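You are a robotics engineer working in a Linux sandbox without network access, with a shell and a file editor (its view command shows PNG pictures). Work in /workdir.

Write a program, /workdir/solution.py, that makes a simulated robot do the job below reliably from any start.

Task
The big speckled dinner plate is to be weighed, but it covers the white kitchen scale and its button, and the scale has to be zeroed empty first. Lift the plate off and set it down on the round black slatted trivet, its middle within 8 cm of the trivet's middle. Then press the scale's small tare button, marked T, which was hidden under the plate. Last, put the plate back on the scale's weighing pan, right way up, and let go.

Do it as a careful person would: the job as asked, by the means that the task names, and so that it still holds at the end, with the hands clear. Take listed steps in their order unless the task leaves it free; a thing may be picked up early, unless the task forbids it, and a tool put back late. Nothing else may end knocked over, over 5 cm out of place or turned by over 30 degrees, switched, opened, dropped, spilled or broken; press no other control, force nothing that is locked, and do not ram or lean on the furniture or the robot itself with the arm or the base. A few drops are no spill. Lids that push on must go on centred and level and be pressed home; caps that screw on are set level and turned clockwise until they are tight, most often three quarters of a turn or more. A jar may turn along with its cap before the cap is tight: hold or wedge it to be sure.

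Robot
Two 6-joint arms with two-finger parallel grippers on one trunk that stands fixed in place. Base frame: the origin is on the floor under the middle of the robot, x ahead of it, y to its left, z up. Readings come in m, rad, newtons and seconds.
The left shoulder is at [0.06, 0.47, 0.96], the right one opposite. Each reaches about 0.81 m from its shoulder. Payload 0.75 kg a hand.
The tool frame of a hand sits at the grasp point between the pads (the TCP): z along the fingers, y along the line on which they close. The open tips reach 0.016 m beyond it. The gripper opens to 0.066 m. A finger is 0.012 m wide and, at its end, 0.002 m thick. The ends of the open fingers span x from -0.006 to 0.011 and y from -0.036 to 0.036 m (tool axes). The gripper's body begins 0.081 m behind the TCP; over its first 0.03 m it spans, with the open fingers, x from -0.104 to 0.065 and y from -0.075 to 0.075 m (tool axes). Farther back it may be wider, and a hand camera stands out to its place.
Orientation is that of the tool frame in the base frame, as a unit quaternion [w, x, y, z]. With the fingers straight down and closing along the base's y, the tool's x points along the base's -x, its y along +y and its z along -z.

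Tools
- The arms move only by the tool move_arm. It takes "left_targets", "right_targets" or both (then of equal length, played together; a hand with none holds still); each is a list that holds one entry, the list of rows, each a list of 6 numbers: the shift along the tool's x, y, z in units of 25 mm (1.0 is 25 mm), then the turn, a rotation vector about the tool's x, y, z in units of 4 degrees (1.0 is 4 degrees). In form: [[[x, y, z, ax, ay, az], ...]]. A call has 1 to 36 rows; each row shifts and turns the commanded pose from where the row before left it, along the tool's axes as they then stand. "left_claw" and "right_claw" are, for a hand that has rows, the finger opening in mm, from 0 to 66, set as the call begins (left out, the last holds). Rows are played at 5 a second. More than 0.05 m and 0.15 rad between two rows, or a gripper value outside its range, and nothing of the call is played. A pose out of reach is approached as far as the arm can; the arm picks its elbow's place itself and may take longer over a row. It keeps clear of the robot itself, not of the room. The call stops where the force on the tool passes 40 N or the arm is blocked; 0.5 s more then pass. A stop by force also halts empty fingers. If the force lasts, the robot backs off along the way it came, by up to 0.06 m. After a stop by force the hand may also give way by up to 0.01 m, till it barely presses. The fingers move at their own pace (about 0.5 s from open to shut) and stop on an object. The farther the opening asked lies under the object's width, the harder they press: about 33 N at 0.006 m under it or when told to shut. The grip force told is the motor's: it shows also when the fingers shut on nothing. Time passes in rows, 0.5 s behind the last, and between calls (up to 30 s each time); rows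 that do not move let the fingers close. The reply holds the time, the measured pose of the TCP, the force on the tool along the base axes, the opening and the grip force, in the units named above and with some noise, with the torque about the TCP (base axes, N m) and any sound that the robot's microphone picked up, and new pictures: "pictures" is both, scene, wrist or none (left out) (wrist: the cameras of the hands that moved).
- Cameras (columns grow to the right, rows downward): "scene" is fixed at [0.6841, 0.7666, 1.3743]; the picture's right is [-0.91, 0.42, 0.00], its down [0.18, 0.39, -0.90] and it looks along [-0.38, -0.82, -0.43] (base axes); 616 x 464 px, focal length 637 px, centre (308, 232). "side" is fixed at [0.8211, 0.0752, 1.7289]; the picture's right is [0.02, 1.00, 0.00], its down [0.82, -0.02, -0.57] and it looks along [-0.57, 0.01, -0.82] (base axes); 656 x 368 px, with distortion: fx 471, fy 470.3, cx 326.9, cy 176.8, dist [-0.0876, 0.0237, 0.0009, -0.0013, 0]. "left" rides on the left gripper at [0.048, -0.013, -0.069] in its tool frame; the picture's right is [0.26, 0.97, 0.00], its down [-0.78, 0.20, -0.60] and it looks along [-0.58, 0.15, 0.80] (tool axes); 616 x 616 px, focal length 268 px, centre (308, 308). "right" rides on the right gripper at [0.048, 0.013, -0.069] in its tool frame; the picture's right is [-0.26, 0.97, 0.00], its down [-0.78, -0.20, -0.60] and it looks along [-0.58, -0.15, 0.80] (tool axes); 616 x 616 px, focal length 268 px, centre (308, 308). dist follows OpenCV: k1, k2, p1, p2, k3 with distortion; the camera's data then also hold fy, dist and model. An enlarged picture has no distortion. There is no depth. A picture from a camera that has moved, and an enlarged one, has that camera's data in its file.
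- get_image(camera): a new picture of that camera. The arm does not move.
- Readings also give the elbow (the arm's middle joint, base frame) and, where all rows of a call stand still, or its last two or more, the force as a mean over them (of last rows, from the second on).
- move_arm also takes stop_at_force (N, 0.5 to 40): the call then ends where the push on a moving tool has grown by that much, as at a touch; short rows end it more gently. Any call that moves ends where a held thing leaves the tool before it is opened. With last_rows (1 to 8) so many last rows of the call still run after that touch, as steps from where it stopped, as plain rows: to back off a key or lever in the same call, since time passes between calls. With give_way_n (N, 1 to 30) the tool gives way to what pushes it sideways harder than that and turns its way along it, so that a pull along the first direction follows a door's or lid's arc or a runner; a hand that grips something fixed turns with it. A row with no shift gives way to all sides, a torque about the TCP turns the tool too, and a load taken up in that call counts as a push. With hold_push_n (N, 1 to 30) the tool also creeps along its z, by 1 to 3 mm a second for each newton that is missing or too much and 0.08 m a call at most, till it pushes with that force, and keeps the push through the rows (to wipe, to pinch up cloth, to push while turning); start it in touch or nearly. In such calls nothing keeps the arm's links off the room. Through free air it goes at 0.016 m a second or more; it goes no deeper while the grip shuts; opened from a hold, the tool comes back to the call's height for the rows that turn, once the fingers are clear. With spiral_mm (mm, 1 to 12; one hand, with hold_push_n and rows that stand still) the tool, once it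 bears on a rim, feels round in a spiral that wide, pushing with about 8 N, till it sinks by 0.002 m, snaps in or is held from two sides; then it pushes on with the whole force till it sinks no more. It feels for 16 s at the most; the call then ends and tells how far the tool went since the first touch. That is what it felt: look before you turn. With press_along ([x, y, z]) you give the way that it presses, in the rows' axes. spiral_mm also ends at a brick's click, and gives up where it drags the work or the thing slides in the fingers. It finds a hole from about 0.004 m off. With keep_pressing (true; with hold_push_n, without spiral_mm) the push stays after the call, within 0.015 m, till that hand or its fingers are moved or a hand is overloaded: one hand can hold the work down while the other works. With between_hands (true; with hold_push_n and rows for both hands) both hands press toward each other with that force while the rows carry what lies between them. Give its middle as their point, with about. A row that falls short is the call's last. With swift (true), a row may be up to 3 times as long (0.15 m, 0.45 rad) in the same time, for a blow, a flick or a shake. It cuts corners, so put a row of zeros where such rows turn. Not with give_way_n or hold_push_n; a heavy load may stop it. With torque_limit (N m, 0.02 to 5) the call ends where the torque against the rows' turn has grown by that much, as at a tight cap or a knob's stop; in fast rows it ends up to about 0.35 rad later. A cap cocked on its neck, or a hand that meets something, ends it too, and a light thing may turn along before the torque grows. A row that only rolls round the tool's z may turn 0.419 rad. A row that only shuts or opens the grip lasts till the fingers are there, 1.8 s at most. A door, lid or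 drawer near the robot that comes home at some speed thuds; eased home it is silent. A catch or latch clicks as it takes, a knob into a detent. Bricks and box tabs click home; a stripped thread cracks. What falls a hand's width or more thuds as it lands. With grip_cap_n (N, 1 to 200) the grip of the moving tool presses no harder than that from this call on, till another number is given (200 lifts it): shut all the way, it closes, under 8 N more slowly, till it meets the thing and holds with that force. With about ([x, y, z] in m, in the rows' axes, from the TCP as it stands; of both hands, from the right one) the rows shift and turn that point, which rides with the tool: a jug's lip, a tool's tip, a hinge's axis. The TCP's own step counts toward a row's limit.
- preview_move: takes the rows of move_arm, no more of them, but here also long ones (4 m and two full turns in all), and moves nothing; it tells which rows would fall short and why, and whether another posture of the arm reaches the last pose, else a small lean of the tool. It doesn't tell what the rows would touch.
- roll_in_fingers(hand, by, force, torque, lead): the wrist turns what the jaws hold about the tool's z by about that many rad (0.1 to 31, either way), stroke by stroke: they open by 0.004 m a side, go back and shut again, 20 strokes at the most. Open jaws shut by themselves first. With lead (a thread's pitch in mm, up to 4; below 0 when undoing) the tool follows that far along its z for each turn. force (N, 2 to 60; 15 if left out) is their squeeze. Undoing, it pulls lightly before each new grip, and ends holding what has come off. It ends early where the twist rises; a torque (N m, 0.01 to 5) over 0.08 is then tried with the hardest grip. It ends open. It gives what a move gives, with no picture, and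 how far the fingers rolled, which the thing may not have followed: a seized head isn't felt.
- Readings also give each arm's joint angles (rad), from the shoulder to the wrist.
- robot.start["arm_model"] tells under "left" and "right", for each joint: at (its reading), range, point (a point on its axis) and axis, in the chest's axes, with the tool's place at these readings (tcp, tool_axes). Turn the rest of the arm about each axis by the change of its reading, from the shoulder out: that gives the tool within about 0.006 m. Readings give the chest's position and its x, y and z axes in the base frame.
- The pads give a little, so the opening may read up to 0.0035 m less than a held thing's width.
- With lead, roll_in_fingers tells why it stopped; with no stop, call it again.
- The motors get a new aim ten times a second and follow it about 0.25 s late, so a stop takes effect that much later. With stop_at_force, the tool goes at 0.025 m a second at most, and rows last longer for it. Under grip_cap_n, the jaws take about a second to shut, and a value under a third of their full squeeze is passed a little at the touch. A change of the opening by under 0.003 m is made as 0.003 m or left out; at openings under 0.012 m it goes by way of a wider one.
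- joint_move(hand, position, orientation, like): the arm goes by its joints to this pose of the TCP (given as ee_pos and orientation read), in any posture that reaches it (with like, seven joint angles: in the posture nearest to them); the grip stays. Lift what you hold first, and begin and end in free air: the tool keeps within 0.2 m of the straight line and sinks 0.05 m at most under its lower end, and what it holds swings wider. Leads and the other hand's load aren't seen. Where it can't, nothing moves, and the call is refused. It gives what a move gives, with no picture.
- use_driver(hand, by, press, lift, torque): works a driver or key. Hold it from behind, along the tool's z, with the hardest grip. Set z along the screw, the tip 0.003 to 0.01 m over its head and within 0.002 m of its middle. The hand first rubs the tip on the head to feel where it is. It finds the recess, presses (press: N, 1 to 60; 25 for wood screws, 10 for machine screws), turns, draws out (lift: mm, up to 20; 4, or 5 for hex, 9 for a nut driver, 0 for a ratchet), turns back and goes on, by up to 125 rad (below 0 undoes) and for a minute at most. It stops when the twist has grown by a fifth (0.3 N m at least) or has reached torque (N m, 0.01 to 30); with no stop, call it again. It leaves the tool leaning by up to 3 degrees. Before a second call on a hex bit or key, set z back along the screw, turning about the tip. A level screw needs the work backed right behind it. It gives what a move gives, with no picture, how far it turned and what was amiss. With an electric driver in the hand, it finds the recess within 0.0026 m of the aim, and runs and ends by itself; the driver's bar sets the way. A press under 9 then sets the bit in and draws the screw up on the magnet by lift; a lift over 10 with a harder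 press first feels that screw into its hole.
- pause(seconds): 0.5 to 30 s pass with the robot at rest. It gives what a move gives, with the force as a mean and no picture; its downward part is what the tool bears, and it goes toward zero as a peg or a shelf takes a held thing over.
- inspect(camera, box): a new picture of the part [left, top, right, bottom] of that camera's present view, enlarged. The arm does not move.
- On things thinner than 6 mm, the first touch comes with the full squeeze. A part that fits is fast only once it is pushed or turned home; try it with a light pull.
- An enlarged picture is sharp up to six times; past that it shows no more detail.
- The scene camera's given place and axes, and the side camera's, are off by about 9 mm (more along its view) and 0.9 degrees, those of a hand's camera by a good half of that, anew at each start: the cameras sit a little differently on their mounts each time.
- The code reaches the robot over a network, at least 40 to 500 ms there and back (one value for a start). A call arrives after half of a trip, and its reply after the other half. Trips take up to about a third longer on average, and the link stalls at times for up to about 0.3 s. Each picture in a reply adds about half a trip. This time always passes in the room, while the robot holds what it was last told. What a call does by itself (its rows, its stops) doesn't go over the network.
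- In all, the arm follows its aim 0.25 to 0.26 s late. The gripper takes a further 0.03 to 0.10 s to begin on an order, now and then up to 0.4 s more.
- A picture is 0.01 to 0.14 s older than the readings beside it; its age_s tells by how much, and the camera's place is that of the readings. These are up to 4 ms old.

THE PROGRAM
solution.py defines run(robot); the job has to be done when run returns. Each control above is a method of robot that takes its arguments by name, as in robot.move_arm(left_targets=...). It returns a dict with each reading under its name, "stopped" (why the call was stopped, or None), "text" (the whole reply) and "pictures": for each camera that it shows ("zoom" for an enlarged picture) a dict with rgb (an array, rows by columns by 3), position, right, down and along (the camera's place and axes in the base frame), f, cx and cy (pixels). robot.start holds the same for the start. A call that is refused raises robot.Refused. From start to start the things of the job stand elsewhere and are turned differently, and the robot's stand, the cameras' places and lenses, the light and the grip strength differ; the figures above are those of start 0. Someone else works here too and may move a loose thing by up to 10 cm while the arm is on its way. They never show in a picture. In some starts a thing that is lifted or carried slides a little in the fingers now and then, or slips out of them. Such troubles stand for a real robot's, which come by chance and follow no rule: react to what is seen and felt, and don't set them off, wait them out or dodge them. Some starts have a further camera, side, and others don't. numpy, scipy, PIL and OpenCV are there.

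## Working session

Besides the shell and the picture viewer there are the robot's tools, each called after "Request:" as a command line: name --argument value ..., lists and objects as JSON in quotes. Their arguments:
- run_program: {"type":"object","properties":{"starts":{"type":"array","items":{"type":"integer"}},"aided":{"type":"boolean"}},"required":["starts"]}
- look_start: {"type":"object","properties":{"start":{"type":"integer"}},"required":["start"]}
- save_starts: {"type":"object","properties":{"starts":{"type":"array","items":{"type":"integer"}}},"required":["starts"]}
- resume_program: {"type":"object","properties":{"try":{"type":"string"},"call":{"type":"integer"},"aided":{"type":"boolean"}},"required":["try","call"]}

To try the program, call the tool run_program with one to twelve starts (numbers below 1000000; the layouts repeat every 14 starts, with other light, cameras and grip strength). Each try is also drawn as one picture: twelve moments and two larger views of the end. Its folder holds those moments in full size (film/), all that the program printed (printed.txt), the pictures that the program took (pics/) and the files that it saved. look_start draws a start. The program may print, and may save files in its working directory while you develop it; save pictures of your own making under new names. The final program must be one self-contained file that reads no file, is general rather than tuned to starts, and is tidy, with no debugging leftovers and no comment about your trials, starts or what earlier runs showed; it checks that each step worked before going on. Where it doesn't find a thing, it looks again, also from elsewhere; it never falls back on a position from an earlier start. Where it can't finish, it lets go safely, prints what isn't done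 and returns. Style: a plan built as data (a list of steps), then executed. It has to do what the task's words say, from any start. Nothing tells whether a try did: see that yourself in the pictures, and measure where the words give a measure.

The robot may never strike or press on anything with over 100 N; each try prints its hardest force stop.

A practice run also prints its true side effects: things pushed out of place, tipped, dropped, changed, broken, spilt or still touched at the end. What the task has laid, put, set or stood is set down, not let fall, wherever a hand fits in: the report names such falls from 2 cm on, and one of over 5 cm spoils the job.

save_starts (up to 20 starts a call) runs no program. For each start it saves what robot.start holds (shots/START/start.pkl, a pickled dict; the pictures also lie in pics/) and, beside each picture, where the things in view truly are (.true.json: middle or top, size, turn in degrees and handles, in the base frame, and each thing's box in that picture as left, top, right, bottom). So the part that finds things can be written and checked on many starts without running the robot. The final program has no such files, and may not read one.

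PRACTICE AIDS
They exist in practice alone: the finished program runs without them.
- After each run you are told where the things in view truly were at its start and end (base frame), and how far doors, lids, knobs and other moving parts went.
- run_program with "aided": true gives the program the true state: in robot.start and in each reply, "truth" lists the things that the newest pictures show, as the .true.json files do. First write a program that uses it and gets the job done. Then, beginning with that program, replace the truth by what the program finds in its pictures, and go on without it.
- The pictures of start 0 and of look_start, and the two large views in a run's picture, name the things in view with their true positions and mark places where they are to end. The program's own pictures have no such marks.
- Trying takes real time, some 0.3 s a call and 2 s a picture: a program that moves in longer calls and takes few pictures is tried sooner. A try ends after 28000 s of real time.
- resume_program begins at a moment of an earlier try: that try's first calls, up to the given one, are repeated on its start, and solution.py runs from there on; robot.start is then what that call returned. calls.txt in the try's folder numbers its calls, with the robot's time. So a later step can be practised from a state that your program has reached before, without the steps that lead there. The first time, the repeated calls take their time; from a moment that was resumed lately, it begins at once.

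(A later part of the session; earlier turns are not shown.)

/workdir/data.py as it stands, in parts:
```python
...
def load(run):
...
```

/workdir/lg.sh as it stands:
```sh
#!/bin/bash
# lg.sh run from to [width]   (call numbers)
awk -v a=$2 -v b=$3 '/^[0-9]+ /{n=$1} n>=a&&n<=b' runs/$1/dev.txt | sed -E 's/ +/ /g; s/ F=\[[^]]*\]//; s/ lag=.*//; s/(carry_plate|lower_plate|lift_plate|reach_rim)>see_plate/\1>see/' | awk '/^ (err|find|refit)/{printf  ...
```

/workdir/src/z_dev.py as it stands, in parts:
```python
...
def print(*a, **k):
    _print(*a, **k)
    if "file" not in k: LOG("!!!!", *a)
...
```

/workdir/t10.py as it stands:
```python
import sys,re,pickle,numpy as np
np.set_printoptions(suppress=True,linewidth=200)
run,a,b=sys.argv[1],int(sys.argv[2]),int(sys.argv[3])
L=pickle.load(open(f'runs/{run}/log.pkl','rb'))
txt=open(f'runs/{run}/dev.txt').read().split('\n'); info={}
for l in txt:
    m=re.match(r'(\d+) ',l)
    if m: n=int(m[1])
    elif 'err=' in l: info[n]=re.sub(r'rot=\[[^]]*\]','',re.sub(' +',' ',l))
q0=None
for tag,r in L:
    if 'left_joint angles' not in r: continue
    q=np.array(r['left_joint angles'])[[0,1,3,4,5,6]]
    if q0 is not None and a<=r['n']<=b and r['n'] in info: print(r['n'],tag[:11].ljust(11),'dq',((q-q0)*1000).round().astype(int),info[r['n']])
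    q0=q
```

Request:
run_program --starts '[1001,1002,1003,1004,1005,1006,1007,1008,1009,1010,1011,1012]'

```text
start 1001: the program ran to its end; ended at 120 s after 87 calls; force stops 0; side effects: none; picture: runs/014_start1001/film.png
truly, at the start (base frame, m): dinner plate middle [0.449, 0.205, 0.939], turned -90.0 degrees; trivet top [0.438, -0.067, 0.928], turned 25.0 degrees; kitchen scale pan top [0.489, 0.205, 0.928], turned -90.0 degrees; trivet middle [0.438, -0.067, 0.919], turned 25.0 degrees; kitchen scale middle [0.471, 0.205, 0.919], turned -90.0 degrees; sauce bowl middle [0.665, 0.035, 0.944], turned -90.0 degrees
truly, at the end (base frame, m): dinner plate middle [0.486, 0.202, 0.939], turned -91.0 degrees; trivet top [0.438, -0.067, 0.928], turned 25.0 degrees; kitchen scale tare button middle [0.385, 0.15, 0.929], slid to -0.0 (shut 0.0, open 0.002); kitchen scale pan top [0.489, 0.205, 0.928], turned -90.0 degrees; kitchen scale middle [0.471, 0.205, 0.919], turned -90.0 degrees; trivet middle [0.438, -0.067, 0.919], turned 25.0 degrees; serving plate middle [0.68, 0.275, 0.92], turned -90.0 degrees; sauce bowl middle [0.665, 0.035, 0.944], turned -90.0 degrees; tablespoon middle [0.625, -0.335, 0.919], turned 82.0 degrees
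truly, parts that move: kitchen scale tare button slides from 0 (shut) to 2 (open) mm: -0 at the start, -0 to 2 on the way, -0 at the end; right pan cupboard door turns from 0 (shut) to 108 (open) degrees: 0 at the start, 0 to 0 on the way, 0 at the end; top drawer unit drawer slides from 0 (shut) to 475 (open) mm: 0 at the start, 0 to 0 on the way, 0 at the end; second drawer unit drawer slides from 0 (shut) to 475 (open) mm: 0 at the start, 0 to 0 on the way, 0 at the end
Done: the plate is back on the zeroed scale.

start 1002: the program ran to its end; ended at 111 s after 88 calls; force stops 0; side effects: none; picture: runs/014_start1002/film.png
truly, at the start (base frame, m): dinner plate middle [0.449, 0.205, 0.939], turned -90.0 degrees; trivet top [0.456, -0.066, 0.928], turned -100.0 degrees; kitchen scale tare button middle [0.385, 0.15, 0.929], slid to -0.0 (shut 0.0, open 0.002); kitchen scale pan top [0.489, 0.205, 0.928], turned -90.0 degrees; trivet middle [0.456, -0.066, 0.919], turned -100.0 degrees; kitchen scale middle [0.471, 0.205, 0.919], turned -90.0 degrees; sauce bowl middle [0.665, 0.035, 0.944], turned -90.0 degrees; serving plate middle [0.68, 0.275, 0.92], turned -90.0 degrees
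truly, at the end (base frame, m): dinner plate middle [0.489, 0.201, 0.939], turned -92.0 degrees; trivet top [0.456, -0.066, 0.928], turned -100.0 degrees; kitchen scale tare button middle [0.385, 0.15, 0.929], slid to -0.0 (shut 0.0, open 0.002); kitchen scale pan top [0.489, 0.205, 0.928], turned -90.0 degrees; kitchen scale middle [0.471, 0.205, 0.919], turned -90.0 degrees; trivet middle [0.456, -0.066, 0.919], turned -100.0 degrees; serving plate middle [0.68, 0.275, 0.92], turned -90.0 degrees; sauce bowl middle [0.665, 0.035, 0.944], turned -90.0 degrees; tablespoon middle [0.625, -0.335, 0.919], turned 82.0 degrees
truly, parts that move: kitchen scale tare button slides from 0 (shut) to 2 (open) mm: -0 at the start, -0 to 2 on the way, -0 at the end; right pan cupboard door turns from 0 (shut) to 108 (open) degrees: 0 at the start, 0 to 0 on the way, 0 at the end; top drawer unit drawer slides from 0 (shut) to 475 (open) mm: 0 at the start, 0 to 0 on the way, 0 at the end; second drawer unit drawer slides from 0 (shut) to 475 (open) mm: 0 at the start, 0 to 0 on the way, 0 at the end
Done: the plate is back on the zeroed scale.

start 1003: the program ran to its end; ended at 106 s after 91 calls; force stops 0; side effects: none; picture: runs/014_start1003/film.png
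truly, at the start (base frame, m): dinner plate middle [0.399, 0.205, 0.939], turned -90.0 degrees; trivet top [0.377, -0.042, 0.928], turned 127.0 degrees; kitchen scale pan top [0.439, 0.205, 0.928], turned -90.0 degrees; kitchen scale middle [0.421, 0.205, 0.919], turned -90.0 degrees; serving plate middle [0.63, 0.275, 0.92], turned -90.0 degrees; igniter button middle [0.49, -0.707, 0.951], slid to -0.0 (shut 0.0, open 0.006); chilli seed bowl middle [0.59, -0.5, 0.929], turned -90.0 degrees; teaspoon middle [0.64, 0.445, 0.917], turned -10.0 degrees; garlic bulb middle [0.6, 0.585, 0.947], turned -70.0 degrees; front left burner knob middle [0.472, -0.772, 0.954], turned to 0.0 degrees (shut 0.0, open 170.0); tablespoon middle [0.575, -0.335, 0.919], turned 82.0 degrees; trivet middle [0.377, -0.042, 0.919], turned 127.0 degrees; steel skimmer middle [0.558, -0.815, 1.103], turned -142.0 degrees; steel kadai middle [0.622, -0.76, 1.076], turned -89.0 degrees
truly, at the end (base frame, m): dinner plate middle [0.438, 0.206, 0.939], turned -98.0 degrees; trivet top [0.377, -0.042, 0.928], turned 127.0 degrees; kitchen scale tare button middle [0.335, 0.15, 0.929], slid to -0.0 (shut 0.0, open 0.002); kitchen scale pan top [0.439, 0.205, 0.928], turned -90.0 degrees; kitchen scale middle [0.421, 0.205, 0.919], turned -90.0 degrees; trivet middle [0.377, -0.042, 0.919], turned 127.0 degrees; serving plate middle [0.63, 0.275, 0.92], turned -90.0 degrees; tablespoon middle [0.575, -0.335, 0.919], turned 82.0 degrees; sauce bowl middle [0.615, 0.035, 0.944], turned -90.0 degrees; fried fish piece middle [0.691, -0.155, 0.928], turned -179.0 degrees
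truly, parts that move: igniter button slides from 0 (shut) to 6 (open) mm: -0 at the start, -0 to -0 on the way, -0 at the end; front left burner knob turns from 0 (shut) to 170 (open) degrees: 0 at the start, 0 to 0 on the way, 0 at the end; kitchen scale tare button slides from 0 (shut) to 2 (open) mm: -0 at the start, -0 to 2 on the way, -0 at the end; right pan cupboard door turns from 0 (shut) to 108 (open) degrees: 0 at the start, 0 to 0 on the way, 0 at the end; top drawer unit drawer slides from 0 (shut) to 475 (open) mm: 0 at the start, 0 to 0 on the way, 0 at the end
Done: the plate is back on the zeroed scale.

start 1004: the program ran to its end; ended at 103 s after 87 calls; force stops 0; side effects: none; picture: runs/014_start1004/film.png
truly, at the start (base frame, m): dinner plate middle [0.399, 0.205, 0.939], turned -90.0 degrees; trivet top [0.343, -0.052, 0.928], turned -93.0 degrees; kitchen scale pan top [0.439, 0.205, 0.928], turned -90.0 degrees; trivet middle [0.343, -0.052, 0.919], turned -93.0 degrees; kitchen scale middle [0.421, 0.205, 0.919], turned -90.0 degrees; serving plate middle [0.63, 0.275, 0.92], turned -90.0 degrees; teaspoon middle [0.64, 0.445, 0.917], turned -10.0 degrees; sauce bowl middle [0.615, 0.035, 0.944], turned -90.0 degrees; ginger root middle [0.69, 0.595, 0.932], turned -80.0 degrees; plastic board middle [0.645, 0.66, 0.915], turned -88.0 degrees; tablespoon middle [0.575, -0.335, 0.919], turned 82.0 degrees; steel oil pot middle [0.767, 0.178, 0.945], turned -90.0 degrees
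truly, at the end (base frame, m): dinner plate middle [0.429, 0.206, 0.939], turned -88.0 degrees; trivet top [0.343, -0.052, 0.928], turned -93.0 degrees; kitchen scale tare button middle [0.335, 0.15, 0.929], slid to -0.0 (shut 0.0, open 0.002); kitchen scale pan top [0.439, 0.205, 0.928], turned -90.0 degrees; kitchen scale middle [0.421, 0.205, 0.919], turned -90.0 degrees; trivet middle [0.343, -0.052, 0.919], turned -93.0 degrees; serving plate middle [0.63, 0.275, 0.92], turned -90.0 degrees; tablespoon middle [0.575, -0.335, 0.919], turned 82.0 degrees; sauce bowl middle [0.615, 0.035, 0.944], turned -90.0 degrees
truly, parts that move: kitchen scale tare button slides from 0 (shut) to 2 (open) mm: -0 at the start, -0 to 2 on the way, -0 at the end; right pan cupboard door turns from 0 (shut) to 108 (open) degrees: 0 at the start, 0 to 0 on the way, 0 at the end; top drawer unit drawer slides from 0 (shut) to 475 (open) mm: 0 at the start, 0 to 0 on the way, 0 at the end
Done: the plate is back on the zeroed scale.

start 1005: the program ran to its end; ended at 132 s after 89 calls; force stops 0; side effects: none; picture: runs/014_start1005/film.png
truly, at the start (base frame, m): dinner plate middle [0.449, 0.205, 0.939], turned -90.0 degrees; trivet top [0.424, -0.015, 0.928], turned 93.0 degrees; kitchen scale tare button middle [0.385, 0.15, 0.929], slid to -0.0 (shut 0.0, open 0.002); kitchen scale pan top [0.489, 0.205, 0.928], turned -90.0 degrees; kitchen scale middle [0.471, 0.205, 0.919], turned -90.0 degrees; trivet middle [0.424, -0.015, 0.919], turned 93.0 degrees; serving plate middle [0.68, 0.275, 0.92], turned -90.0 degrees; teaspoon middle [0.69, 0.445, 0.917], turned -10.0 degrees; sauce bowl middle [0.665, 0.035, 0.944], turned -90.0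 degrees; garlic bulb middle [0.65, 0.585, 0.947], turned -70.0 degrees
truly, at the end (base frame, m): dinner plate middle [0.481, 0.203, 0.939], turned -91.0 degrees; trivet top [0.424, -0.015, 0.928], turned 93.0 degrees; kitchen scale tare button middle [0.385, 0.15, 0.929], slid to -0.0 (shut 0.0, open 0.002); kitchen scale pan top [0.489, 0.205, 0.928], turned -90.0 degrees; kitchen scale middle [0.471, 0.205, 0.919], turned -90.0 degrees; trivet middle [0.424, -0.015, 0.919], turned 93.0 degrees; serving plate middle [0.68, 0.275, 0.92], turned -90.0 degrees; sauce bowl middle [0.665, 0.035, 0.944], turned -90.0 degrees
truly, parts that move: kitchen scale tare button slides from 0 (shut) to 2 (open) mm: -0 at the start, -0 to 2 on the way, -0 at the end; right pan cupboard door turns from 0 (shut) to 108 (open) degrees: 0 at the start, 0 to 0 on the way, 0 at the end; top drawer unit drawer slides from 0 (shut) to 475 (open) mm: 0 at the start, 0 to 0 on the way, 0 at the end
Done: the plate is back on the zeroed scale.

start 1006: the program ran to its end; ended at 104 s after 87 calls; force stops 0; side effects: none; picture: runs/014_start1006/film.png
truly, at the start (base frame, m): dinner plate middle [0.499, 0.205, 0.939], turned -90.0 degrees; trivet top [0.48, -0.214, 0.928], turned -70.0 degrees; kitchen scale pan top [0.539, 0.205, 0.928], turned -90.0 degrees; kitchen scale middle [0.521, 0.205, 0.919], turned -90.0 degrees; trivet middle [0.48, -0.214, 0.919], turned -70.0 degrees; serving plate middle [0.73, 0.275, 0.92], turned -90.0 degrees
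truly, at the end (base frame, m): dinner plate middle [0.538, 0.202, 0.939], turned -91.0 degrees; trivet top [0.48, -0.214, 0.928], turned -70.0 degrees; kitchen scale tare button middle [0.435, 0.15, 0.929], slid to -0.0 (shut 0.0, open 0.002); kitchen scale pan top [0.539, 0.205, 0.928], turned -90.0 degrees; kitchen scale middle [0.521, 0.205, 0.919], turned -90.0 degrees; trivet middle [0.48, -0.214, 0.919], turned -70.0 degrees; serving plate middle [0.73, 0.275, 0.92], turned -90.0 degrees; sauce bowl middle [0.715, 0.035, 0.944], turned -90.0 degrees
truly, parts that move: kitchen scale tare button slides from 0 (shut) to 2 (open) mm: -0 at the start, -0 to 2 on the way, -0 at the end; right pan cupboard door turns from 0 (shut) to 108 (open) degrees: 0 at the start, 0 to 0 on the way, 0 at the end; top drawer unit drawer slides from 0 (shut) to 475 (open) mm: 0 at the start, 0 to 0 on the way, 0 at the end; second drawer unit drawer slides from 0 (shut) to 475 (open) mm: 0 at the start, 0 to 0 on the way, 0 at the end
Done: the plate is back on the zeroed scale.

start 1007: the program ran to its end; ended at 105 s after 87 calls; force stops 0; side effects: none; picture: runs/014_start1007/film.png
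truly, at the start (base frame, m): dinner plate middle [0.449, 0.205, 0.939], turned -90.0 degrees; trivet top [0.429, -0.111, 0.928], turned -174.0 degrees; kitchen scale pan top [0.489, 0.205, 0.928], turned -90.0 degrees; kitchen scale middle [0.471, 0.205, 0.919], turned -90.0 degrees; serving plate middle [0.68, 0.275, 0.92], turned -90.0 degrees; chilli seed bowl middle [0.64, -0.5, 0.929], turned -90.0 degrees; front left burner knob middle [0.522, -0.772, 0.954], turned to 0.0 degrees (shut 0.0, open 170.0); sauce bowl middle [0.665, 0.035, 0.944], turned -90.0 degrees; teaspoon middle [0.69, 0.445, 0.917], turned -10.0 degrees; trivet middle [0.429, -0.111, 0.919], turned -174.0 degrees; tablespoon middle [0.625, -0.335, 0.919], turned 82.0 degrees
truly, at the end (base frame, m): dinner plate middle [0.494, 0.201, 0.939], turned -89.0 degrees; trivet top [0.429, -0.111, 0.928], turned -174.0 degrees; kitchen scale tare button middle [0.387, 0.15, 0.929], slid to -0.0 (shut 0.0, open 0.002); kitchen scale pan top [0.49, 0.205, 0.928], turned -90.0 degrees; kitchen scale middle [0.472, 0.205, 0.919], turned -90.0 degrees; trivet middle [0.429, -0.111, 0.919], turned -174.0 degrees; serving plate middle [0.68, 0.275, 0.92], turned -90.0 degrees; sauce bowl middle [0.665, 0.035, 0.944], turned -90.0 degrees; tablespoon middle [0.625, -0.335, 0.919], turned 82.0 degrees
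truly, parts that move: front left burner knob turns from 0 (shut) to 170 (open) degrees: 0 at the start, 0 to 0 on the way, 0 at the end; kitchen scale tare button slides from 0 (shut) to 2 (open) mm: -0 at the start, -0 to 2 on the way, -0 at the end; right pan cupboard door turns from 0 (shut) to 108 (open) degrees: 0 at the start, 0 to 0 on the way, 0 at the end; top drawer unit drawer slides from 0 (shut) to 475 (open) mm: 0 at the start, 0 to 0 on the way, 0 at the end; second drawer unit drawer slides from 0 (shut) to 475 (open) mm: 0 at the start, 0 to 0 on the way, 0 at the end
Done: the plate is back on the zeroed scale.

start 1008: the program ran to its end; ended at 119 s after 93 calls; force stops 0; side effects: none; picture: runs/014_start1008/film.png
truly, at the start (base frame, m): dinner plate middle [0.449, 0.255, 0.939], turned -90.0 degrees; trivet top [0.446, -0.076, 0.928], turned -36.0 degrees; kitchen scale tare button middle [0.385, 0.2, 0.929], slid to -0.0 (shut 0.0, open 0.002); kitchen scale pan top [0.489, 0.255, 0.928], turned -90.0 degrees; kitchen scale middle [0.471, 0.255, 0.919], turned -90.0 degrees; trivet middle [0.446, -0.076, 0.919], turned -36.0 degrees; serving plate middle [0.68, 0.325, 0.92], turned -90.0 degrees; sauce bowl middle [0.665, 0.085, 0.944], turned -90.0 degrees; tablespoon middle [0.625, -0.285, 0.919], turned 82.0 degrees
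truly, at the end (base frame, m): dinner plate middle [0.487, 0.259, 0.939], turned -90.0 degrees; trivet top [0.446, -0.076, 0.928], turned -36.0 degrees; kitchen scale tare button middle [0.385, 0.2, 0.929], slid to -0.0 (shut 0.0, open 0.002); kitchen scale pan top [0.489, 0.255, 0.928], turned -90.0 degrees; kitchen scale middle [0.471, 0.255, 0.919], turned -90.0 degrees; trivet middle [0.446, -0.076, 0.919], turned -36.0 degrees; serving plate middle [0.68, 0.325, 0.92], turned -90.0 degrees; sauce bowl middle [0.665, 0.085, 0.944], turned -90.0 degrees; tablespoon middle [0.625, -0.285, 0.919], turned 82.0 degrees
truly, parts that move: kitchen scale tare button slides from 0 (shut) to 2 (open) mm: -0 at the start, -0 to 2 on the way, -0 at the end; right pan cupboard door turns from 0 (shut) to 108 (open) degrees: 0 at the start, 0 to 0 on the way, 0 at the end; top drawer unit drawer slides from 0 (shut) to 475 (open) mm: 0 at the start, 0 to 0 on the way, 0 at the end; second drawer unit drawer slides from 0 (shut) to 475 (open) mm: 0 at the start, 0 to 0 on the way, 0 at the end
Done: the plate is back on the zeroed scale.

start 1009: the program ran to its end; ended at 132 s after 87 calls; force stops 0; side effects: none; picture: runs/014_start1009/film.png
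truly, at the start (base frame, m): dinner plate middle [0.449, 0.205, 0.939], turned -90.0 degrees; trivet top [0.394, -0.056, 0.928], turned 11.0 degrees; kitchen scale pan top [0.489, 0.205, 0.928], turned -90.0 degrees; kitchen scale middle [0.471, 0.205, 0.919], turned -90.0 degrees; igniter button middle [0.54, -0.707, 0.951], slid to -0.0 (shut 0.0, open 0.006); serving plate middle [0.68, 0.275, 0.92], turned -90.0 degrees; chilli seed bowl middle [0.64, -0.5, 0.929], turned -90.0 degrees; trivet middle [0.394, -0.056, 0.919], turned 11.0 degrees; front left burner knob middle [0.522, -0.772, 0.954], turned to 0.0 degrees (shut 0.0, open 170.0); tablespoon middle [0.625, -0.335, 0.919], turned 82.0 degrees
truly, at the end (base frame, m): dinner plate middle [0.482, 0.203, 0.939], turned -89.0 degrees; trivet top [0.394, -0.056, 0.928], turned 11.0 degrees; kitchen scale tare button middle [0.385, 0.15, 0.929], slid to -0.0 (shut 0.0, open 0.002); kitchen scale pan top [0.489, 0.205, 0.928], turned -90.0 degrees; kitchen scale middle [0.471, 0.205, 0.919], turned -90.0 degrees; trivet middle [0.394, -0.056, 0.919], turned 11.0 degrees; serving plate middle [0.68, 0.275, 0.92], turned -90.0 degrees; sauce bowl middle [0.665, 0.035, 0.944], turned -90.0 degrees; tablespoon middle [0.625, -0.335, 0.919], turned 82.0 degrees
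truly, parts that move: igniter button slides from 0 (shut) to 6 (open) mm: -0 at the start, -0 to -0 on the way, -0 at the end; front left burner knob turns from 0 (shut) to 170 (open) degrees: 0 at the start, 0 to 0 on the way, 0 at the end; kitchen scale tare button slides from 0 (shut) to 2 (open) mm: -0 at the start, -0 to 2 on the way, -0 at the end; right pan cupboard door turns from 0 (shut) to 108 (open) degrees: 0 at the start, 0 to 0 on the way, 0 at the end; top drawer unit drawer slides from 0 (shut) to 475 (open) mm: 0 at the start, 0 to 0 on the way, 0 at the end
Done: the plate is back on the zeroed scale.

start 1010: the program ran to its end; ended at 108 s after 91 calls; force stops 0; side effects: none; picture: runs/014_start1010/film.png
truly, at the start (base frame, m): dinner plate middle [0.449, 0.255, 0.939], turned -90.0 degrees; trivet top [0.409, -0.025, 0.928], turned -114.0 degrees; kitchen scale pan top [0.489, 0.255, 0.928], turned -90.0 degrees; kitchen scale middle [0.471, 0.255, 0.919], turned -90.0 degrees; serving plate middle [0.68, 0.325, 0.92], turned -90.0 degrees; igniter button middle [0.54, -0.657, 0.951], slid to -0.0 (shut 0.0, open 0.006); front left burner knob middle [0.522, -0.722, 0.954], turned to 0.0 degrees (shut 0.0, open 170.0); teaspoon middle [0.69, 0.495, 0.917], turned -10.0 degrees; chilli seed bowl middle [0.64, -0.45, 0.929], turned -90.0 degrees; garlic bulb middle [0.65, 0.635, 0.947], turned -70.0 degrees; sauce bowl middle [0.665, 0.085, 0.944], turned -90.0 degrees; trivet middle [0.409, -0.025, 0.919], turned -114.0 degrees; steel skimmer middle [0.608, -0.765, 1.103], turned -142.0 degrees
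truly, at the end (base frame, m): dinner plate middle [0.489, 0.255, 0.939], turned -93.0 degrees; trivet top [0.409, -0.025, 0.928], turned -114.0 degrees; kitchen scale tare button middle [0.385, 0.2, 0.929], slid to -0.0 (shut 0.0, open 0.002); kitchen scale pan top [0.489, 0.255, 0.928], turned -90.0 degrees; kitchen scale middle [0.471, 0.255, 0.919], turned -90.0 degrees; trivet middle [0.409, -0.025, 0.919], turned -114.0 degrees; serving plate middle [0.68, 0.325, 0.92], turned -90.0 degrees; sauce bowl middle [0.665, 0.085, 0.944], turned -90.0 degrees; tablespoon middle [0.625, -0.285, 0.919], turned 82.0 degrees
truly, parts that move: igniter button slides from 0 (shut) to 6 (open) mm: -0 at the start, -0 to -0 on the way, -0 at the end; front left burner knob turns from 0 (shut) to 170 (open) degrees: 0 at the start, 0 to 0 on the way, 0 at the end; kitchen scale tare button slides from 0 (shut) to 2 (open) mm: -0 at the start, -0 to 2 on the way, -0 at the end; right pan cupboard door turns from 0 (shut) to 108 (open) degrees: 0 at the start, 0 to 0 on the way, 0 at the end; top drawer unit drawer slides from 0 (shut) to 475 (open) mm: 0 at the start, 0 to 0 on the way, 0 at the end; second drawer unit drawer slides from 0 (shut) to 475 (open) mm: 0 at the start, 0 to 0 on the way, 0 at the end
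Done: the plate is back on the zeroed scale.

start 1011: the program ran to its end; ended at 109 s after 87 calls; force stops 0; side effects: none; picture: runs/014_start1011/film.png
truly, at the start (base frame, m): dinner plate middle [0.499, 0.155, 0.939], turned -90.0 degrees; trivet top [0.481, -0.085, 0.928], turned -122.0 degrees; kitchen scale tare button middle [0.435, 0.1, 0.929], slid to -0.0 (shut 0.0, open 0.002); kitchen scale pan top [0.539, 0.155, 0.928], turned -90.0 degrees; trivet middle [0.481, -0.085, 0.919], turned -122.0 degrees; kitchen scale middle [0.521, 0.155, 0.919], turned -90.0 degrees
truly, at the end (base frame, m): dinner plate middle [0.533, 0.157, 0.939], turned -88.0 degrees; trivet top [0.481, -0.085, 0.928], turned -122.0 degrees; kitchen scale tare button middle [0.435, 0.1, 0.929], slid to -0.0 (shut 0.0, open 0.002); kitchen scale pan top [0.539, 0.155, 0.928], turned -90.0 degrees; kitchen scale middle [0.521, 0.155, 0.919], turned -90.0 degrees; trivet middle [0.481, -0.085, 0.919], turned -122.0 degrees; serving plate middle [0.73, 0.225, 0.92], turned -90.0 degrees; sauce bowl middle [0.715, -0.015, 0.944], turned -90.0 degrees
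truly, parts that move: kitchen scale tare button slides from 0 (shut) to 2 (open) mm: -0 at the start, -0 to 2 on the way, -0 at the end; right pan cupboard door turns from 0 (shut) to 108 (open) degrees: 0 at the start, 0 to 0 on the way, 0 at the end; top drawer unit drawer slides from 0 (shut) to 475 (open) mm: 0 at the start, 0 to 0 on the way, 0 at the end
Done: the plate is back on the zeroed scale.

start 1012: the program ran to its end; ended at 108 s after 74 calls; force stops 0; side effects: none; picture: runs/014_start1012/film.png
truly, at the start (base frame, m): dinner plate middle [0.399, 0.255, 0.939], turned -90.0 degrees; trivet top [0.356, 0.033, 0.928], turned 63.0 degrees; kitchen scale pan top [0.439, 0.255, 0.928], turned -90.0 degrees; kitchen scale middle [0.421, 0.255, 0.919], turned -90.0 degrees; igniter button middle [0.49, -0.657, 0.951], slid to -0.0 (shut 0.0, open 0.006); trivet middle [0.356, 0.033, 0.919], turned 63.0 degrees; front left burner knob middle [0.472, -0.722, 0.954], turned to 0.0 degrees (shut 0.0, open 170.0); chilli seed bowl middle [0.59, -0.45, 0.929], turned -90.0 degrees; steel skimmer middle [0.558, -0.765, 1.103], turned -142.0 degrees; steel kadai middle [0.622, -0.71, 1.076], turned -89.0 degrees; serving plate middle [0.63, 0.325, 0.92], turned -90.0 degrees; tablespoon middle [0.575, -0.285, 0.919], turned 82.0 degrees; pan support middle [0.622, -0.71, 1.012], turned -43.0 degrees
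truly, at the end (base frame, m): dinner plate middle [0.361, 0.273, 0.939], turned -88.0 degrees; trivet top [0.356, 0.033, 0.928], turned 63.0 degrees; kitchen scale pan top [0.439, 0.255, 0.928], turned -90.0 degrees; kitchen scale middle [0.421, 0.255, 0.919], turned -90.0 degrees; trivet middle [0.356, 0.033, 0.919], turned 63.0 degrees; serving plate middle [0.63, 0.325, 0.92], turned -90.0 degrees; tablespoon middle [0.575, -0.285, 0.919], turned 82.0 degrees; garlic bulb middle [0.6, 0.635, 0.947], turned -70.0 degrees; teaspoon middle [0.64, 0.495, 0.917], turned -10.0 degrees
truly, parts that move: igniter button slides from 0 (shut) to 6 (open) mm: -0 at the start, -0 to -0 on the way, -0 at the end; front left burner knob turns from 0 (shut) to 170 (open) degrees: 0 at the start, 0 to 0 on the way, 0 at the end; right pan cupboard door turns from 0 (shut) to 108 (open) degrees: 0 at the start, 0 to 0 on the way, 0 at the end
While trying to set the plate down on the trivet: the plate is not in the fingers
While trying to set the plate down on the trivet: the left hand does not get to its place
While trying to set the plate down on the trivet: the left hand does not get to its place
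While trying to set the plate down on the trivet: the left hand does not get to its place
While trying to set the plate down on the trivet: the left hand does not get to its place
Not done: set the plate down on the trivet; press the tare button; put the plate back on the pan
```

```bash
cd /workdir && ./lg.sh 014_start1012 15 40 260
```

```text
15 t=20.6 reach_rim l [0.2036, 0.3325, 1.0584] w=0.066 gf=0.1  err=[11.7 -3.8 1.1] rot=[-1.6 1.3 1.7]
16 reach_rim PIC left find_discs -> [0.3998 0.262 0.9514] [-1. 0.1 -0. ]
17 t=22.7 reach_rim l [0.2456, 0.3366, 0.9825] w=0.0239 gf=0.0  err=[ 4.9 -0.2 -11.6] rot=[ 4.7 0.3 -0. ]
18 t=24.0 reach_rim l [0.2573, 0.3285, 0.9636] w=0.0239 gf=0.0  err=[ -2.5 0.7 -11.3] rot=[1. 2.5 1.2]
19 t=25.4 reach_rim l [0.2587, 0.3285, 0.9719] w=0.0239 gf=0.1  err=[-1.1 0.7 -3. ] rot=[ 2.3 -0.1 -0.8]
20 reach_rim PIC left refit_rim -> [0.4007 0.2621 0.9516] [-1.1 -0.2 0. ]
21 t=27.6 reach_rim l [0.2861, 0.3047, 0.979] w=0.0239 gf=0.1  err=[ 4.7 -13.3 14.3] rot=[-1.8 -0.2 -0.5]
22 t=29.0 reach_rim l [0.2861, 0.3259, 0.9724] w=0.0239 gf=0.1  err=[4.7 7.9 7.7] rot=[-0.2 -2. 2.4]
23 t=30.3 reach_rim l [0.2775, 0.3161, 0.9632] w=0.0239 gf=0.0  err=[-3.9 -1.9 -1.5] rot=[-0.2 0.9 -0.4]
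24 t=31.5 reach_rim l [0.2836, 0.322, 0.9672] w=0.0239 gf=0.0  err=[2.2 4. 2.5] rot=[-0.2 -0.7 1.6]
25 reach_rim PIC left refit_rim -> [0.3996 0.261 0.9523] [-1.2 -0.2 0. ]
26 reach_rim>see PIC right find_discs -> [0.3642 0.2553 0.948 ] [ 0.1 -0. -0. ]
27 t=34.5 reach_rim l [0.2986, 0.3011, 0.9699] w=0.0239 gf=0.1  err=[ 4.3 -9.1 11.5] rot=[-1.5 -0.6 -0.5]
28 t=36.0 reach_rim l [0.3126, 0.3023, 0.9621] w=0.0231 gf=0.1  err=[ 1.7 -0. 11.6] rot=[-1.7 -2. 0.1]
29 t=37.8 lift_plate l [0.3127, 0.3017, 0.9576] w=0.0 gf=24.7 
!!!! While trying to set the plate down on the trivet: the plate is not in the fingers
30 t=40.4 let_go>clear_hand>leave_rim l [0.3134, 0.3014, 0.9586] w=0.0231 gf=0.0 
31 t=41.7 let_go>clear_hand>leave_rim l [0.2921, 0.2903, 0.9624] w=0.0231 gf=0.1  err=[-14.4 -14.3 1.3] rot=[-0.8 1.5 -2. ]
32 t=43.2 let_go>clear_hand>leave_rim l [0.2962, 0.3079, 0.9651] w=0.0234 gf=0.1  err=[-1.8 -0.8 0.8] rot=[ 3.5 -1.7 -2.4]
33 t=44.8 let_go>clear_hand>leave_rim l [0.2802, 0.3106, 0.9666] w=0.0234 gf=0.0  err=[-5.8 -3.8 -2.2] rot=[-0.1 0.8 0.5]
34 t=46.3 let_go>clear_hand>leave_rim l [0.2632, 0.3236, 0.9682] w=0.0237 gf=0.1  err=[-3.1 -0.1 -7.9] rot=[0.3 2.1 1.1]
35 t=48.0 let_go>clear_hand>leave_rim l [0.2566, 0.3381, 1.048] w=0.0239 gf=0.1  err=[10.5 6.4 -6.6] rot=[0.4 2.4 5.1]
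36 t=49.1 let_go>clear_hand l [0.2576, 0.3399, 1.0709] w=0.0239 gf=0.2  err=[ 1. 1.8 -1.4] rot=[-0.7 0.9 1.5]
37 t=51.1 let_go>clear_hand l [0.2576, 0.34, 1.0711] w=0.0658 gf=0.0 
38 plate_on_trivet>plate_rests_at>see_plate PIC right find_discs -> [0.3258 0.2724 0.9475] [ 0.1 0.1 -0. ]
39 see_trivet PIC right find_trivet -> [0.335 0.035 0.928] [0. 0. 0.]
40 reach_rim>see PIC right find_discs -> [0.3259 0.2722 0.9476] [ 0.2 0. -0. ]
```

View /workdir/runs/014_start1012/film.png

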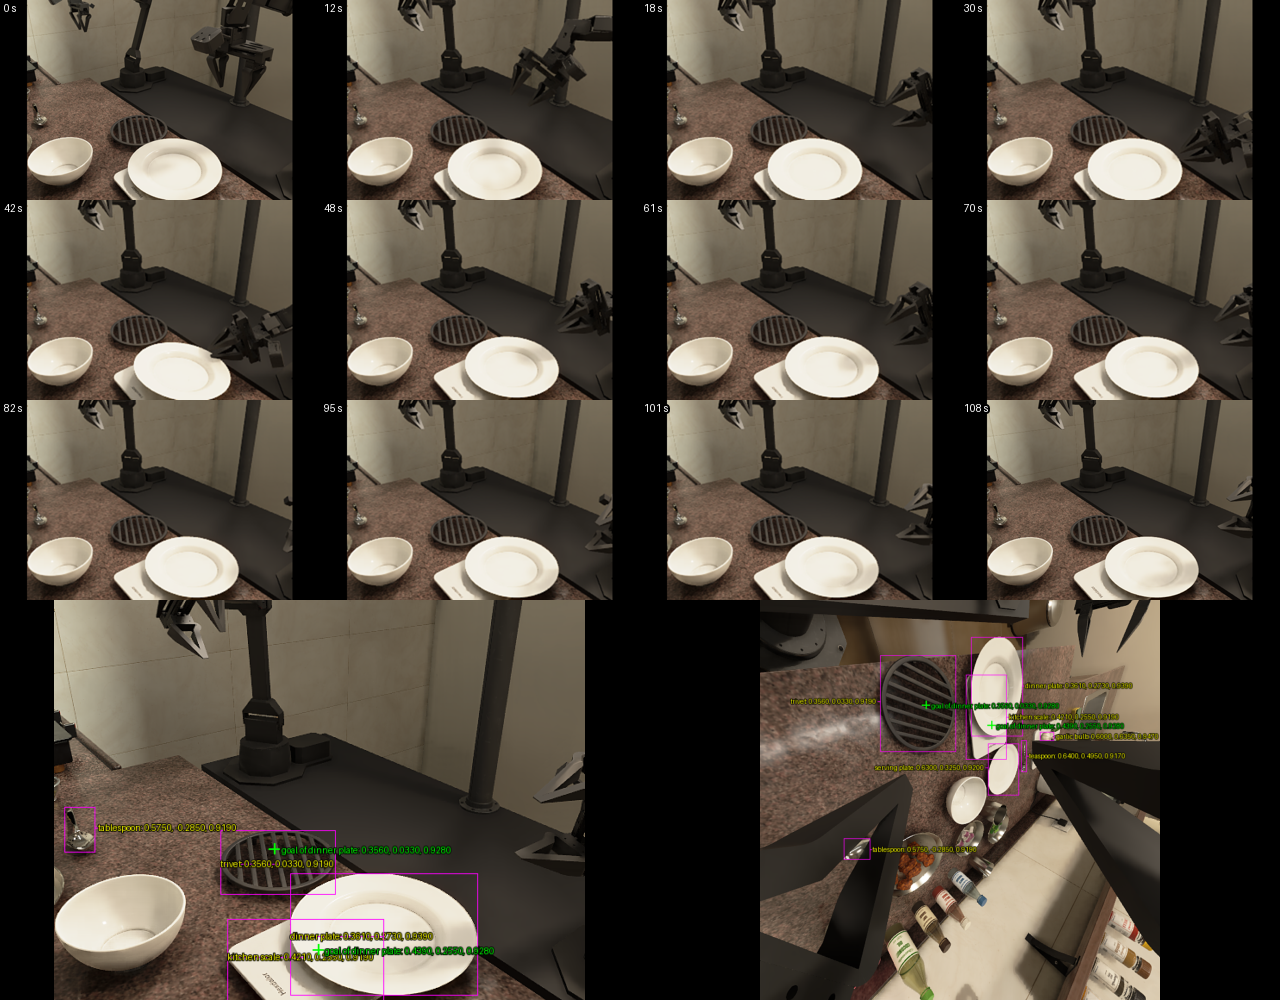

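```bash
cd /workdir && ./lg.sh 014_start1012 1 14 200; python - <<'EOF'
import pickle,numpy as np
L=pickle.load(open('runs/014_start1012/log.pkl','rb'))
for tag,r in L:
    if 'left_joint angles' in r and 6<=r['n']<=46: print(r['n'],r['left_joint angles'],[l[:200] for l in r['text'].split('\n') if not l.startswith(('left_','right_','clock','chest'))])
S=pickle.load(open('shots/4/start.pkl','rb')); m=S['arm_model']['left']
for k in m: print(k,np.round(m[k],3).tolist())
EOF
python t10.py 014_start1012 8 28; cat kin.py
```

```text
1 t=2.9 survey r [0.3675, -0.1564, 1.2329] w=0.066 gf=0.1 
2 survey PIC right find_discs -> [0.3801 0.2447 0.9365] [-1.9 -3.4 0. ]
3 survey PIC right find_trivet -> [0.3325 0.035 0.928 ] [0. 0. 0.]
4 t=6.4 survey r [0.3576, -0.1445, 1.229] w=0.066 gf=0.2 
5 survey PIC right find_discs -> [0.3699 0.26 0.9562] [ 0.8 -1.1 -0. ]
6 t=11.2 ready_hand l [0.2811, 0.2217, 1.085] w=0.066 gf=0.1 
7 t=12.4 ready_hand l [0.2786, 0.2258, 1.0898] w=0.066 gf=0.1  err=[-0.2 0.5 -3.2] rot=[0.5 0.3 0.2]
8 t=13.3 ready_hand l [0.2786, 0.2258, 1.0901] w=0.066 gf=0.1 
9 ready_hand PIC left
 camera_offset -> [ 0.0042 0.0008 -0.0032]
10 see_trivet PIC right find_trivet -> [0.335 0.035 0.928] [0. 0. 0.]
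11 reach_rim>see PIC right find_discs -> [0.3641 0.256 0.9473] [ 0.1 0.1 -0. ]
12 t=17.2 reach_rim l [0.1995, 0.326, 1.0609] w=0.066 gf=0.0  err=[ 7.6 -10.3 3.6] rot=[0.6 2.7 1.2]
13 t=18.3 reach_rim l [0.2022, 0.3296, 1.0593] w=0.066 gf=0.1  err=[10.3 -6.7 2. ] rot=[-0.1 2.1 1.4]
14 t=19.5 reach_rim l [0.2031, 0.3313, 1.0593] w=0.066 gf=0.0  err=[11.2 -5. 2. ] rot=[-1.2 1.3 1.3]

6 [1.129, -0.384, 0.0, 2.011, 2.594, -1.129, -0.569] []
7 [1.131, -0.403, 0.0, 2.011, 2.601, -1.141, -0.571] ["left joints allow a turn about the tool's z of: [2.443, -3.491]"]
8 [1.131, -0.403, 0.0, 2.011, 2.601, -1.143, -0.571] ["left joints allow a turn about the tool's z of: [2.443, -3.491]"]
12 [1.888, -1.021, 0.0, 2.649, 2.033, -1.454, 0.014] ["left hand out of reach, approached as far as the arm can: row 6 (row 6: the arm would meet the robot's body; short by 0.013 m and 0.052 rad)", "left joints allow a turn about the tool's z of: [2.967, -2.967]"]
13 [1.885, -1.042, 0.0, 2.667, 2.021, -1.45, 0.017] ["left joints allow a turn about the tool's z of: [2.967, -2.967]"]
14 [1.904, -1.058, 0.0, 2.684, 1.998, -1.463, 0.04] ["left joints allow a turn about the tool's z of: [2.967, -2.967]"]
15 [1.909, -1.061, 0.0, 2.69, 1.995, -1.47, 0.054] ["left joints allow a turn about the tool's z of: [2.967, -2.967]"]
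17 [1.251, -0.974, 0.0, 2.916, 1.84, -0.771, 0.024] ["left joints allow a turn about the tool's z of: [2.967, -2.967]"]
18 [1.105, -0.833, 0.0, 2.943, 1.609, -0.599, 0.318] ["left joints allow a turn about the tool's z of: [3.316, -2.618]"]
19 [1.077, -0.867, 0.0, 2.943, 1.587, -0.569, 0.253] ["left joints allow a turn about the tool's z of: [3.316, -2.793]"]
21 [0.935, -0.67, 0.0, 2.869, 1.178, -0.471, 0.675] ["left joints allow a turn about the tool's z of: [3.665, -2.269]"]
22 [0.92, -0.702, 0.0, 2.922, 1.175, -0.525, 0.667] ["left joints allow a turn about the tool's z of: [3.665, -2.269]"]
23 [0.939, -0.693, 0.0, 2.923, 1.187, -0.473, 0.665] ["left joints allow a turn about the tool's z of: [3.665, -2.269]"]
24 [0.929, -0.684, 0.0, 2.923, 1.168, -0.515, 0.686] ["left joints allow a turn about the tool's z of: [3.665, -2.269]"]
27 [0.869, -0.567, 0.0, 2.866, 0.915, -0.482, 0.918] ["left joints allow a turn about the tool's z of: [3.84, -2.094]"]
28 [0.801, -0.464, 0.0, 2.866, 0.677, -0.545, 1.131] ["left joints allow a turn about the tool's z of: [4.189, -1.92]"]
29 [0.801, -0.447, 0.0, 2.866, 0.663, -0.548, 1.141] ["left joints allow a turn about the tool's z of: [4.189, -1.92]"]
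30 [0.799, -0.449, 0.0, 2.862, 0.667, -0.546, 1.138] ["left joints allow a turn about the tool's z of: [4.189, -1.92]"]
31 [0.925, -0.522, 0.0, 2.871, 0.885, -0.522, 0.984] ["left joints allow a turn about the tool's z of: [4.014, -2.094]"]
32 [0.846, -0.572, 0.0, 2.901, 0.817, -0.497, 0.92] ["left joints allow a turn about the tool's z of: [3.84, -2.094]"]
33 [0.99, -0.646, 0.0, 2.916, 1.143, -0.559, 0.754] ["left joints allow a turn about the tool's z of: [3.84, -2.269]"]
34 [1.082, -0.791, 0.0, 2.944, 1.447, -0.593, 0.482] ["left joints allow a turn about the tool's z of: [3.491, -2.443]"]
35 [1.199, -1.03, 0.0, 2.724, 2.019, -0.85, -0.173] ["left joints allow a turn about the tool's z of: [2.793, -3.142]"]
36 [1.197, -1.03, 0.0, 2.641, 2.089, -0.906, -0.25] ["left joints allow a turn about the tool's z of: [2.793, -3.316]"]
37 [1.197, -1.028, 0.0, 2.639, 2.093, -0.908, -0.246] ["left joints allow a turn about the tool's z of: [2.793, -3.316]"]
41 [0.541, -1.285, 0.0, 2.716, 3.004, -0.625, -1.401] ['left hand out of reach, approached as far as the arm can: row 3 (row 3: joint 4 at its end (1 is at the shoulder); short by 0.016 m and 0.105 rad)', "left joints allow a turn about the tool's z of: [1.745, -4.363]"]
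42 [0.513, -1.126, 0.0, 2.697, 3.033, -0.574, -1.365] ['left hand out of reach, approached as far as the arm can: row 5 (row 5: joint 4 at its end (1 is at the shoulder); short by 0.011 m and 0.087 rad)', "left joints allow a turn about the tool's z of: [1.745, -4.363]"]
43 [0.97, -1.136, 0.0, 2.704, 2.32, -0.822, -0.571] ["left joints allow a turn about the tool's z of: [2.443, -3.665]"]
44 [0.969, -1.15, 0.0, 2.709, 2.342, -0.782, -0.602] ["left joints allow a turn about the tool's z of: [2.443, -3.665]"]
45 [0.747, -0.826, 0.0, 2.519, 2.066, -1.22, -0.058] ["left joints allow a turn about the tool's z of: [2.967, -2.967]"]
46 [0.747, -0.819, 0.0, 2.517, 2.066, -1.22, -0.056] ["left joints allow a turn about the tool's z of: [2.967, -2.967]"]
at [0.642, -0.142, 0.0, 1.463, -0.001, 1.828, 0.642]
range [[-3.054, 3.054], [-1.815, 1.222], [0.0, 0.0], [0.035, 3.107], [-3.054, 3.054], [-1.833, 2.199], [-3.054, 3.054]]
point [[0.06, 0.47, -0.048], [0.06, 0.47, 0.0], [0.06, 0.47, 0.0], [0.073, 0.46, 0.305], [0.228, 0.344, 0.355], [0.306, 0.286, 0.38], [0.306, 0.287, 0.275]]
axis [[0.0, 0.0, -1.0], [0.599, 0.801, 0.0], [0.0, 0.0, 0.0], [0.599, 0.801, 0.0], [-0.776, 0.58, -0.247], [0.599, 0.801, 0.0], [0.006, -0.005, 1.0]]
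12 reach_rim   dq [ 757 -618  638 -568 -311  585]  err=[ 7.6 -10.3 3.6]  lag=[-196. 59. -53. 54. 161. -81.]
13 reach_rim   dq [ -3 -21  18 -12   4   3]  err=[10.3 -6.7 2. ]  lag=[-212. 58. -52. 58. 174. -91.]
14 reach_rim   dq [ 19 -16  17 -23 -13  23]  err=[11.2 -5. 2. ]  lag=[-210. 58. -53. 55. 181. -87.]
15 reach_rim   dq [ 5 -3  6 -3 -7 14]  err=[11.7 -3.8 1.1]  lag=[-217. 66. -59. 59. 187. -89.]
17 reach_rim   dq [-658   87  226 -155  699  -30]  err=[ 4.9 -0.2 -11.6]  lag=[-36. 59. -55. 57. 26. -38.]
18 reach_rim   dq [-146  141   27 -231  172  294]  err=[ -2.5 0.7 -11.3]  lag=[ 10. 48. -55. 100. -8. -70.]
19 reach_rim   dq [-28 -34   0 -22  30 -65]  err=[-1.1 0.7 -3. ]  lag=[ 7. 73. -50. 101. -5. -72.]
21 reach_rim   dq [-142  197  -74 -409   98  422]  err=[ 4.7 -13.3 14.3]  lag=[ 21. 39. -38. 136. 6. -102.]
22 reach_rim   dq [-15 -32  53  -3 -54  -8]  err=[4.7 7.9 7.7]  lag=[ 19. 53. -54. 139. 21. -115.]
23 reach_rim   dq [19  9  1 12 52 -2]  err=[-3.9 -1.9 -1.5]  lag=[ 27. 30. -51. 170. 5. -135.]
24 reach_rim   dq [-10   9   0 -19 -42  21]  err=[2.2 4. 2.5]  lag=[ 36. 29. -44. 167. 12. -131.]
27 reach_rim   dq [ -60  117  -57 -253   33  232]  err=[ 4.3 -9.1 11.5]  lag=[ 35. 26. -37. 168. 18. -135.]
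28 reach_rim   dq [ -68  103    0 -238  -63  213]  err=[ 1.7 -0. 11.6]  lag=[ 30. -2. -44. 142. 59. -112.]
import numpy as np
from scipy.spatial.transform import Rotation as Rot
from scipy.optimize import least_squares
class Kin:
    def __init__(s, model, chest=(0,0,0.96)):
        s.at=np.array(model['at']); s.range=np.array(model['range']); s.pt=np.array(model['point'])+chest
        s.ax=np.array(model['axis']); s.tcp=np.array(model['tcp'])+chest
        s.R=Rot.from_matrix(np.array(model['tool_axes']).T).as_matrix()
    def fk(s,q,all=False):
        R=np.eye(3); t=np.zeros(3); pts=[]
        for i in range(7):
            pts.append(R@s.pt[i]+t)
            n=np.linalg.norm(s.ax[i])
            if n==0: continue
            Ri=Rot.from_rotvec(s.ax[i]/n*(q[i]-s.at[i])).as_matrix()
            t=t+R@(s.pt[i]-Ri@s.pt[i]); R=R@Ri
        if all: return R@s.tcp+t,R@s.R,pts
        return R@s.tcp+t,R@s.R
    def ik(s,p,R,q0):
        idx=[0,1,3,4,5,6]
        def res(x):
            q=np.zeros(7); q[idx]=x
            pp,RR=s.fk(q)
            return np.r_[pp-p,0.2*Rot.from_matrix(RR@R.T).as_rotvec()]
        lo,hi=s.range[idx].T
        r=least_squares(res,np.clip(np.array(q0)[idx],lo+1e-3,hi-1e-3),bounds=(lo,hi))
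        q=np.zeros(7); q[idx]=r.x
        return q,np.linalg.norm(r.fun)
def side_R(yaw,pitch,yup):
    z=np.array([np.cos(yaw)*np.cos(pitch),np.sin(yaw)*np.cos(pitch),-np.sin(pitch)])
    x=np.array([-np.sin(yaw),np.cos(yaw),0])*(1 if yup else -1)
    return np.c_[x,np.cross(z,x),z]
if __name__=='__main__':
    import pickle
    np.set_printoptions(precision=2,suppress=True,linewidth=200)
    d=pickle.load(open('shots/0/start.pkl','rb'))
    K=Kin(d['arm_model']['left'])
    for name,c in [('plate0',(0.449,0.255)),('plate4',(0.399,0.255)),('plate6',(0.399,0.055)),('plate3',(0.499,0.155)),('triv4',(0.356,0.033)),('triv6',(0.395,-0.168)),('triv12',(0.48,-0.214)),('triv0',(0.446,-0.076))]:
        for yaw in (0,-15,-30,-45):
            out=[]
            for yup in (1,0):
                R=side_R(np.radians(yaw),np.radians(20),yup)
                p=np.r_[np.array(c)-0.1*np.array([np.cos(np.radians(yaw)),np.sin(np.radians(yaw))]),0.943]
                best=[]
                for q0 in ([0.8,0,0,0.8,0.8,-0.8,0.8],[0.8,0,0,0.8,0.8,-0.8,-2.3],[0.8,0,0,0.8,-2.3,0.8,-2.3],[0.8,0,0,0.8,-2.3,0.8,0.8],[0.8,0,0,0.8,-0.8,-0.8,-0.8],[0.8,0,0,0.8,-0.8,-0.8,2.3]):
                    q,e=K.ik(p,R,q0)
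                    if e<1e-3 and not any(np.allclose(q,b,atol=0.01) for b in best): best.append(q)
                out.append(str([b[[0,1,3,4,5,6]].round(2).tolist() for b in best]))
            print(name,yaw,*out)Traceback (most recent call last):
  File "<stdin>", line 6, in <module>
    return _wrapfunc(a, 'round', decimals=decimals, out=out)
    return _wrapit(obj, method, *args, **kwds)
    result = getattr(arr, method)(*args, **kwds)
numpy._core._exceptions._UFuncOutputCastingError: Cannot cast ufunc 'multiply' output from dtype('float64') to dtype('bool') with casting rule 'same_kind'
```

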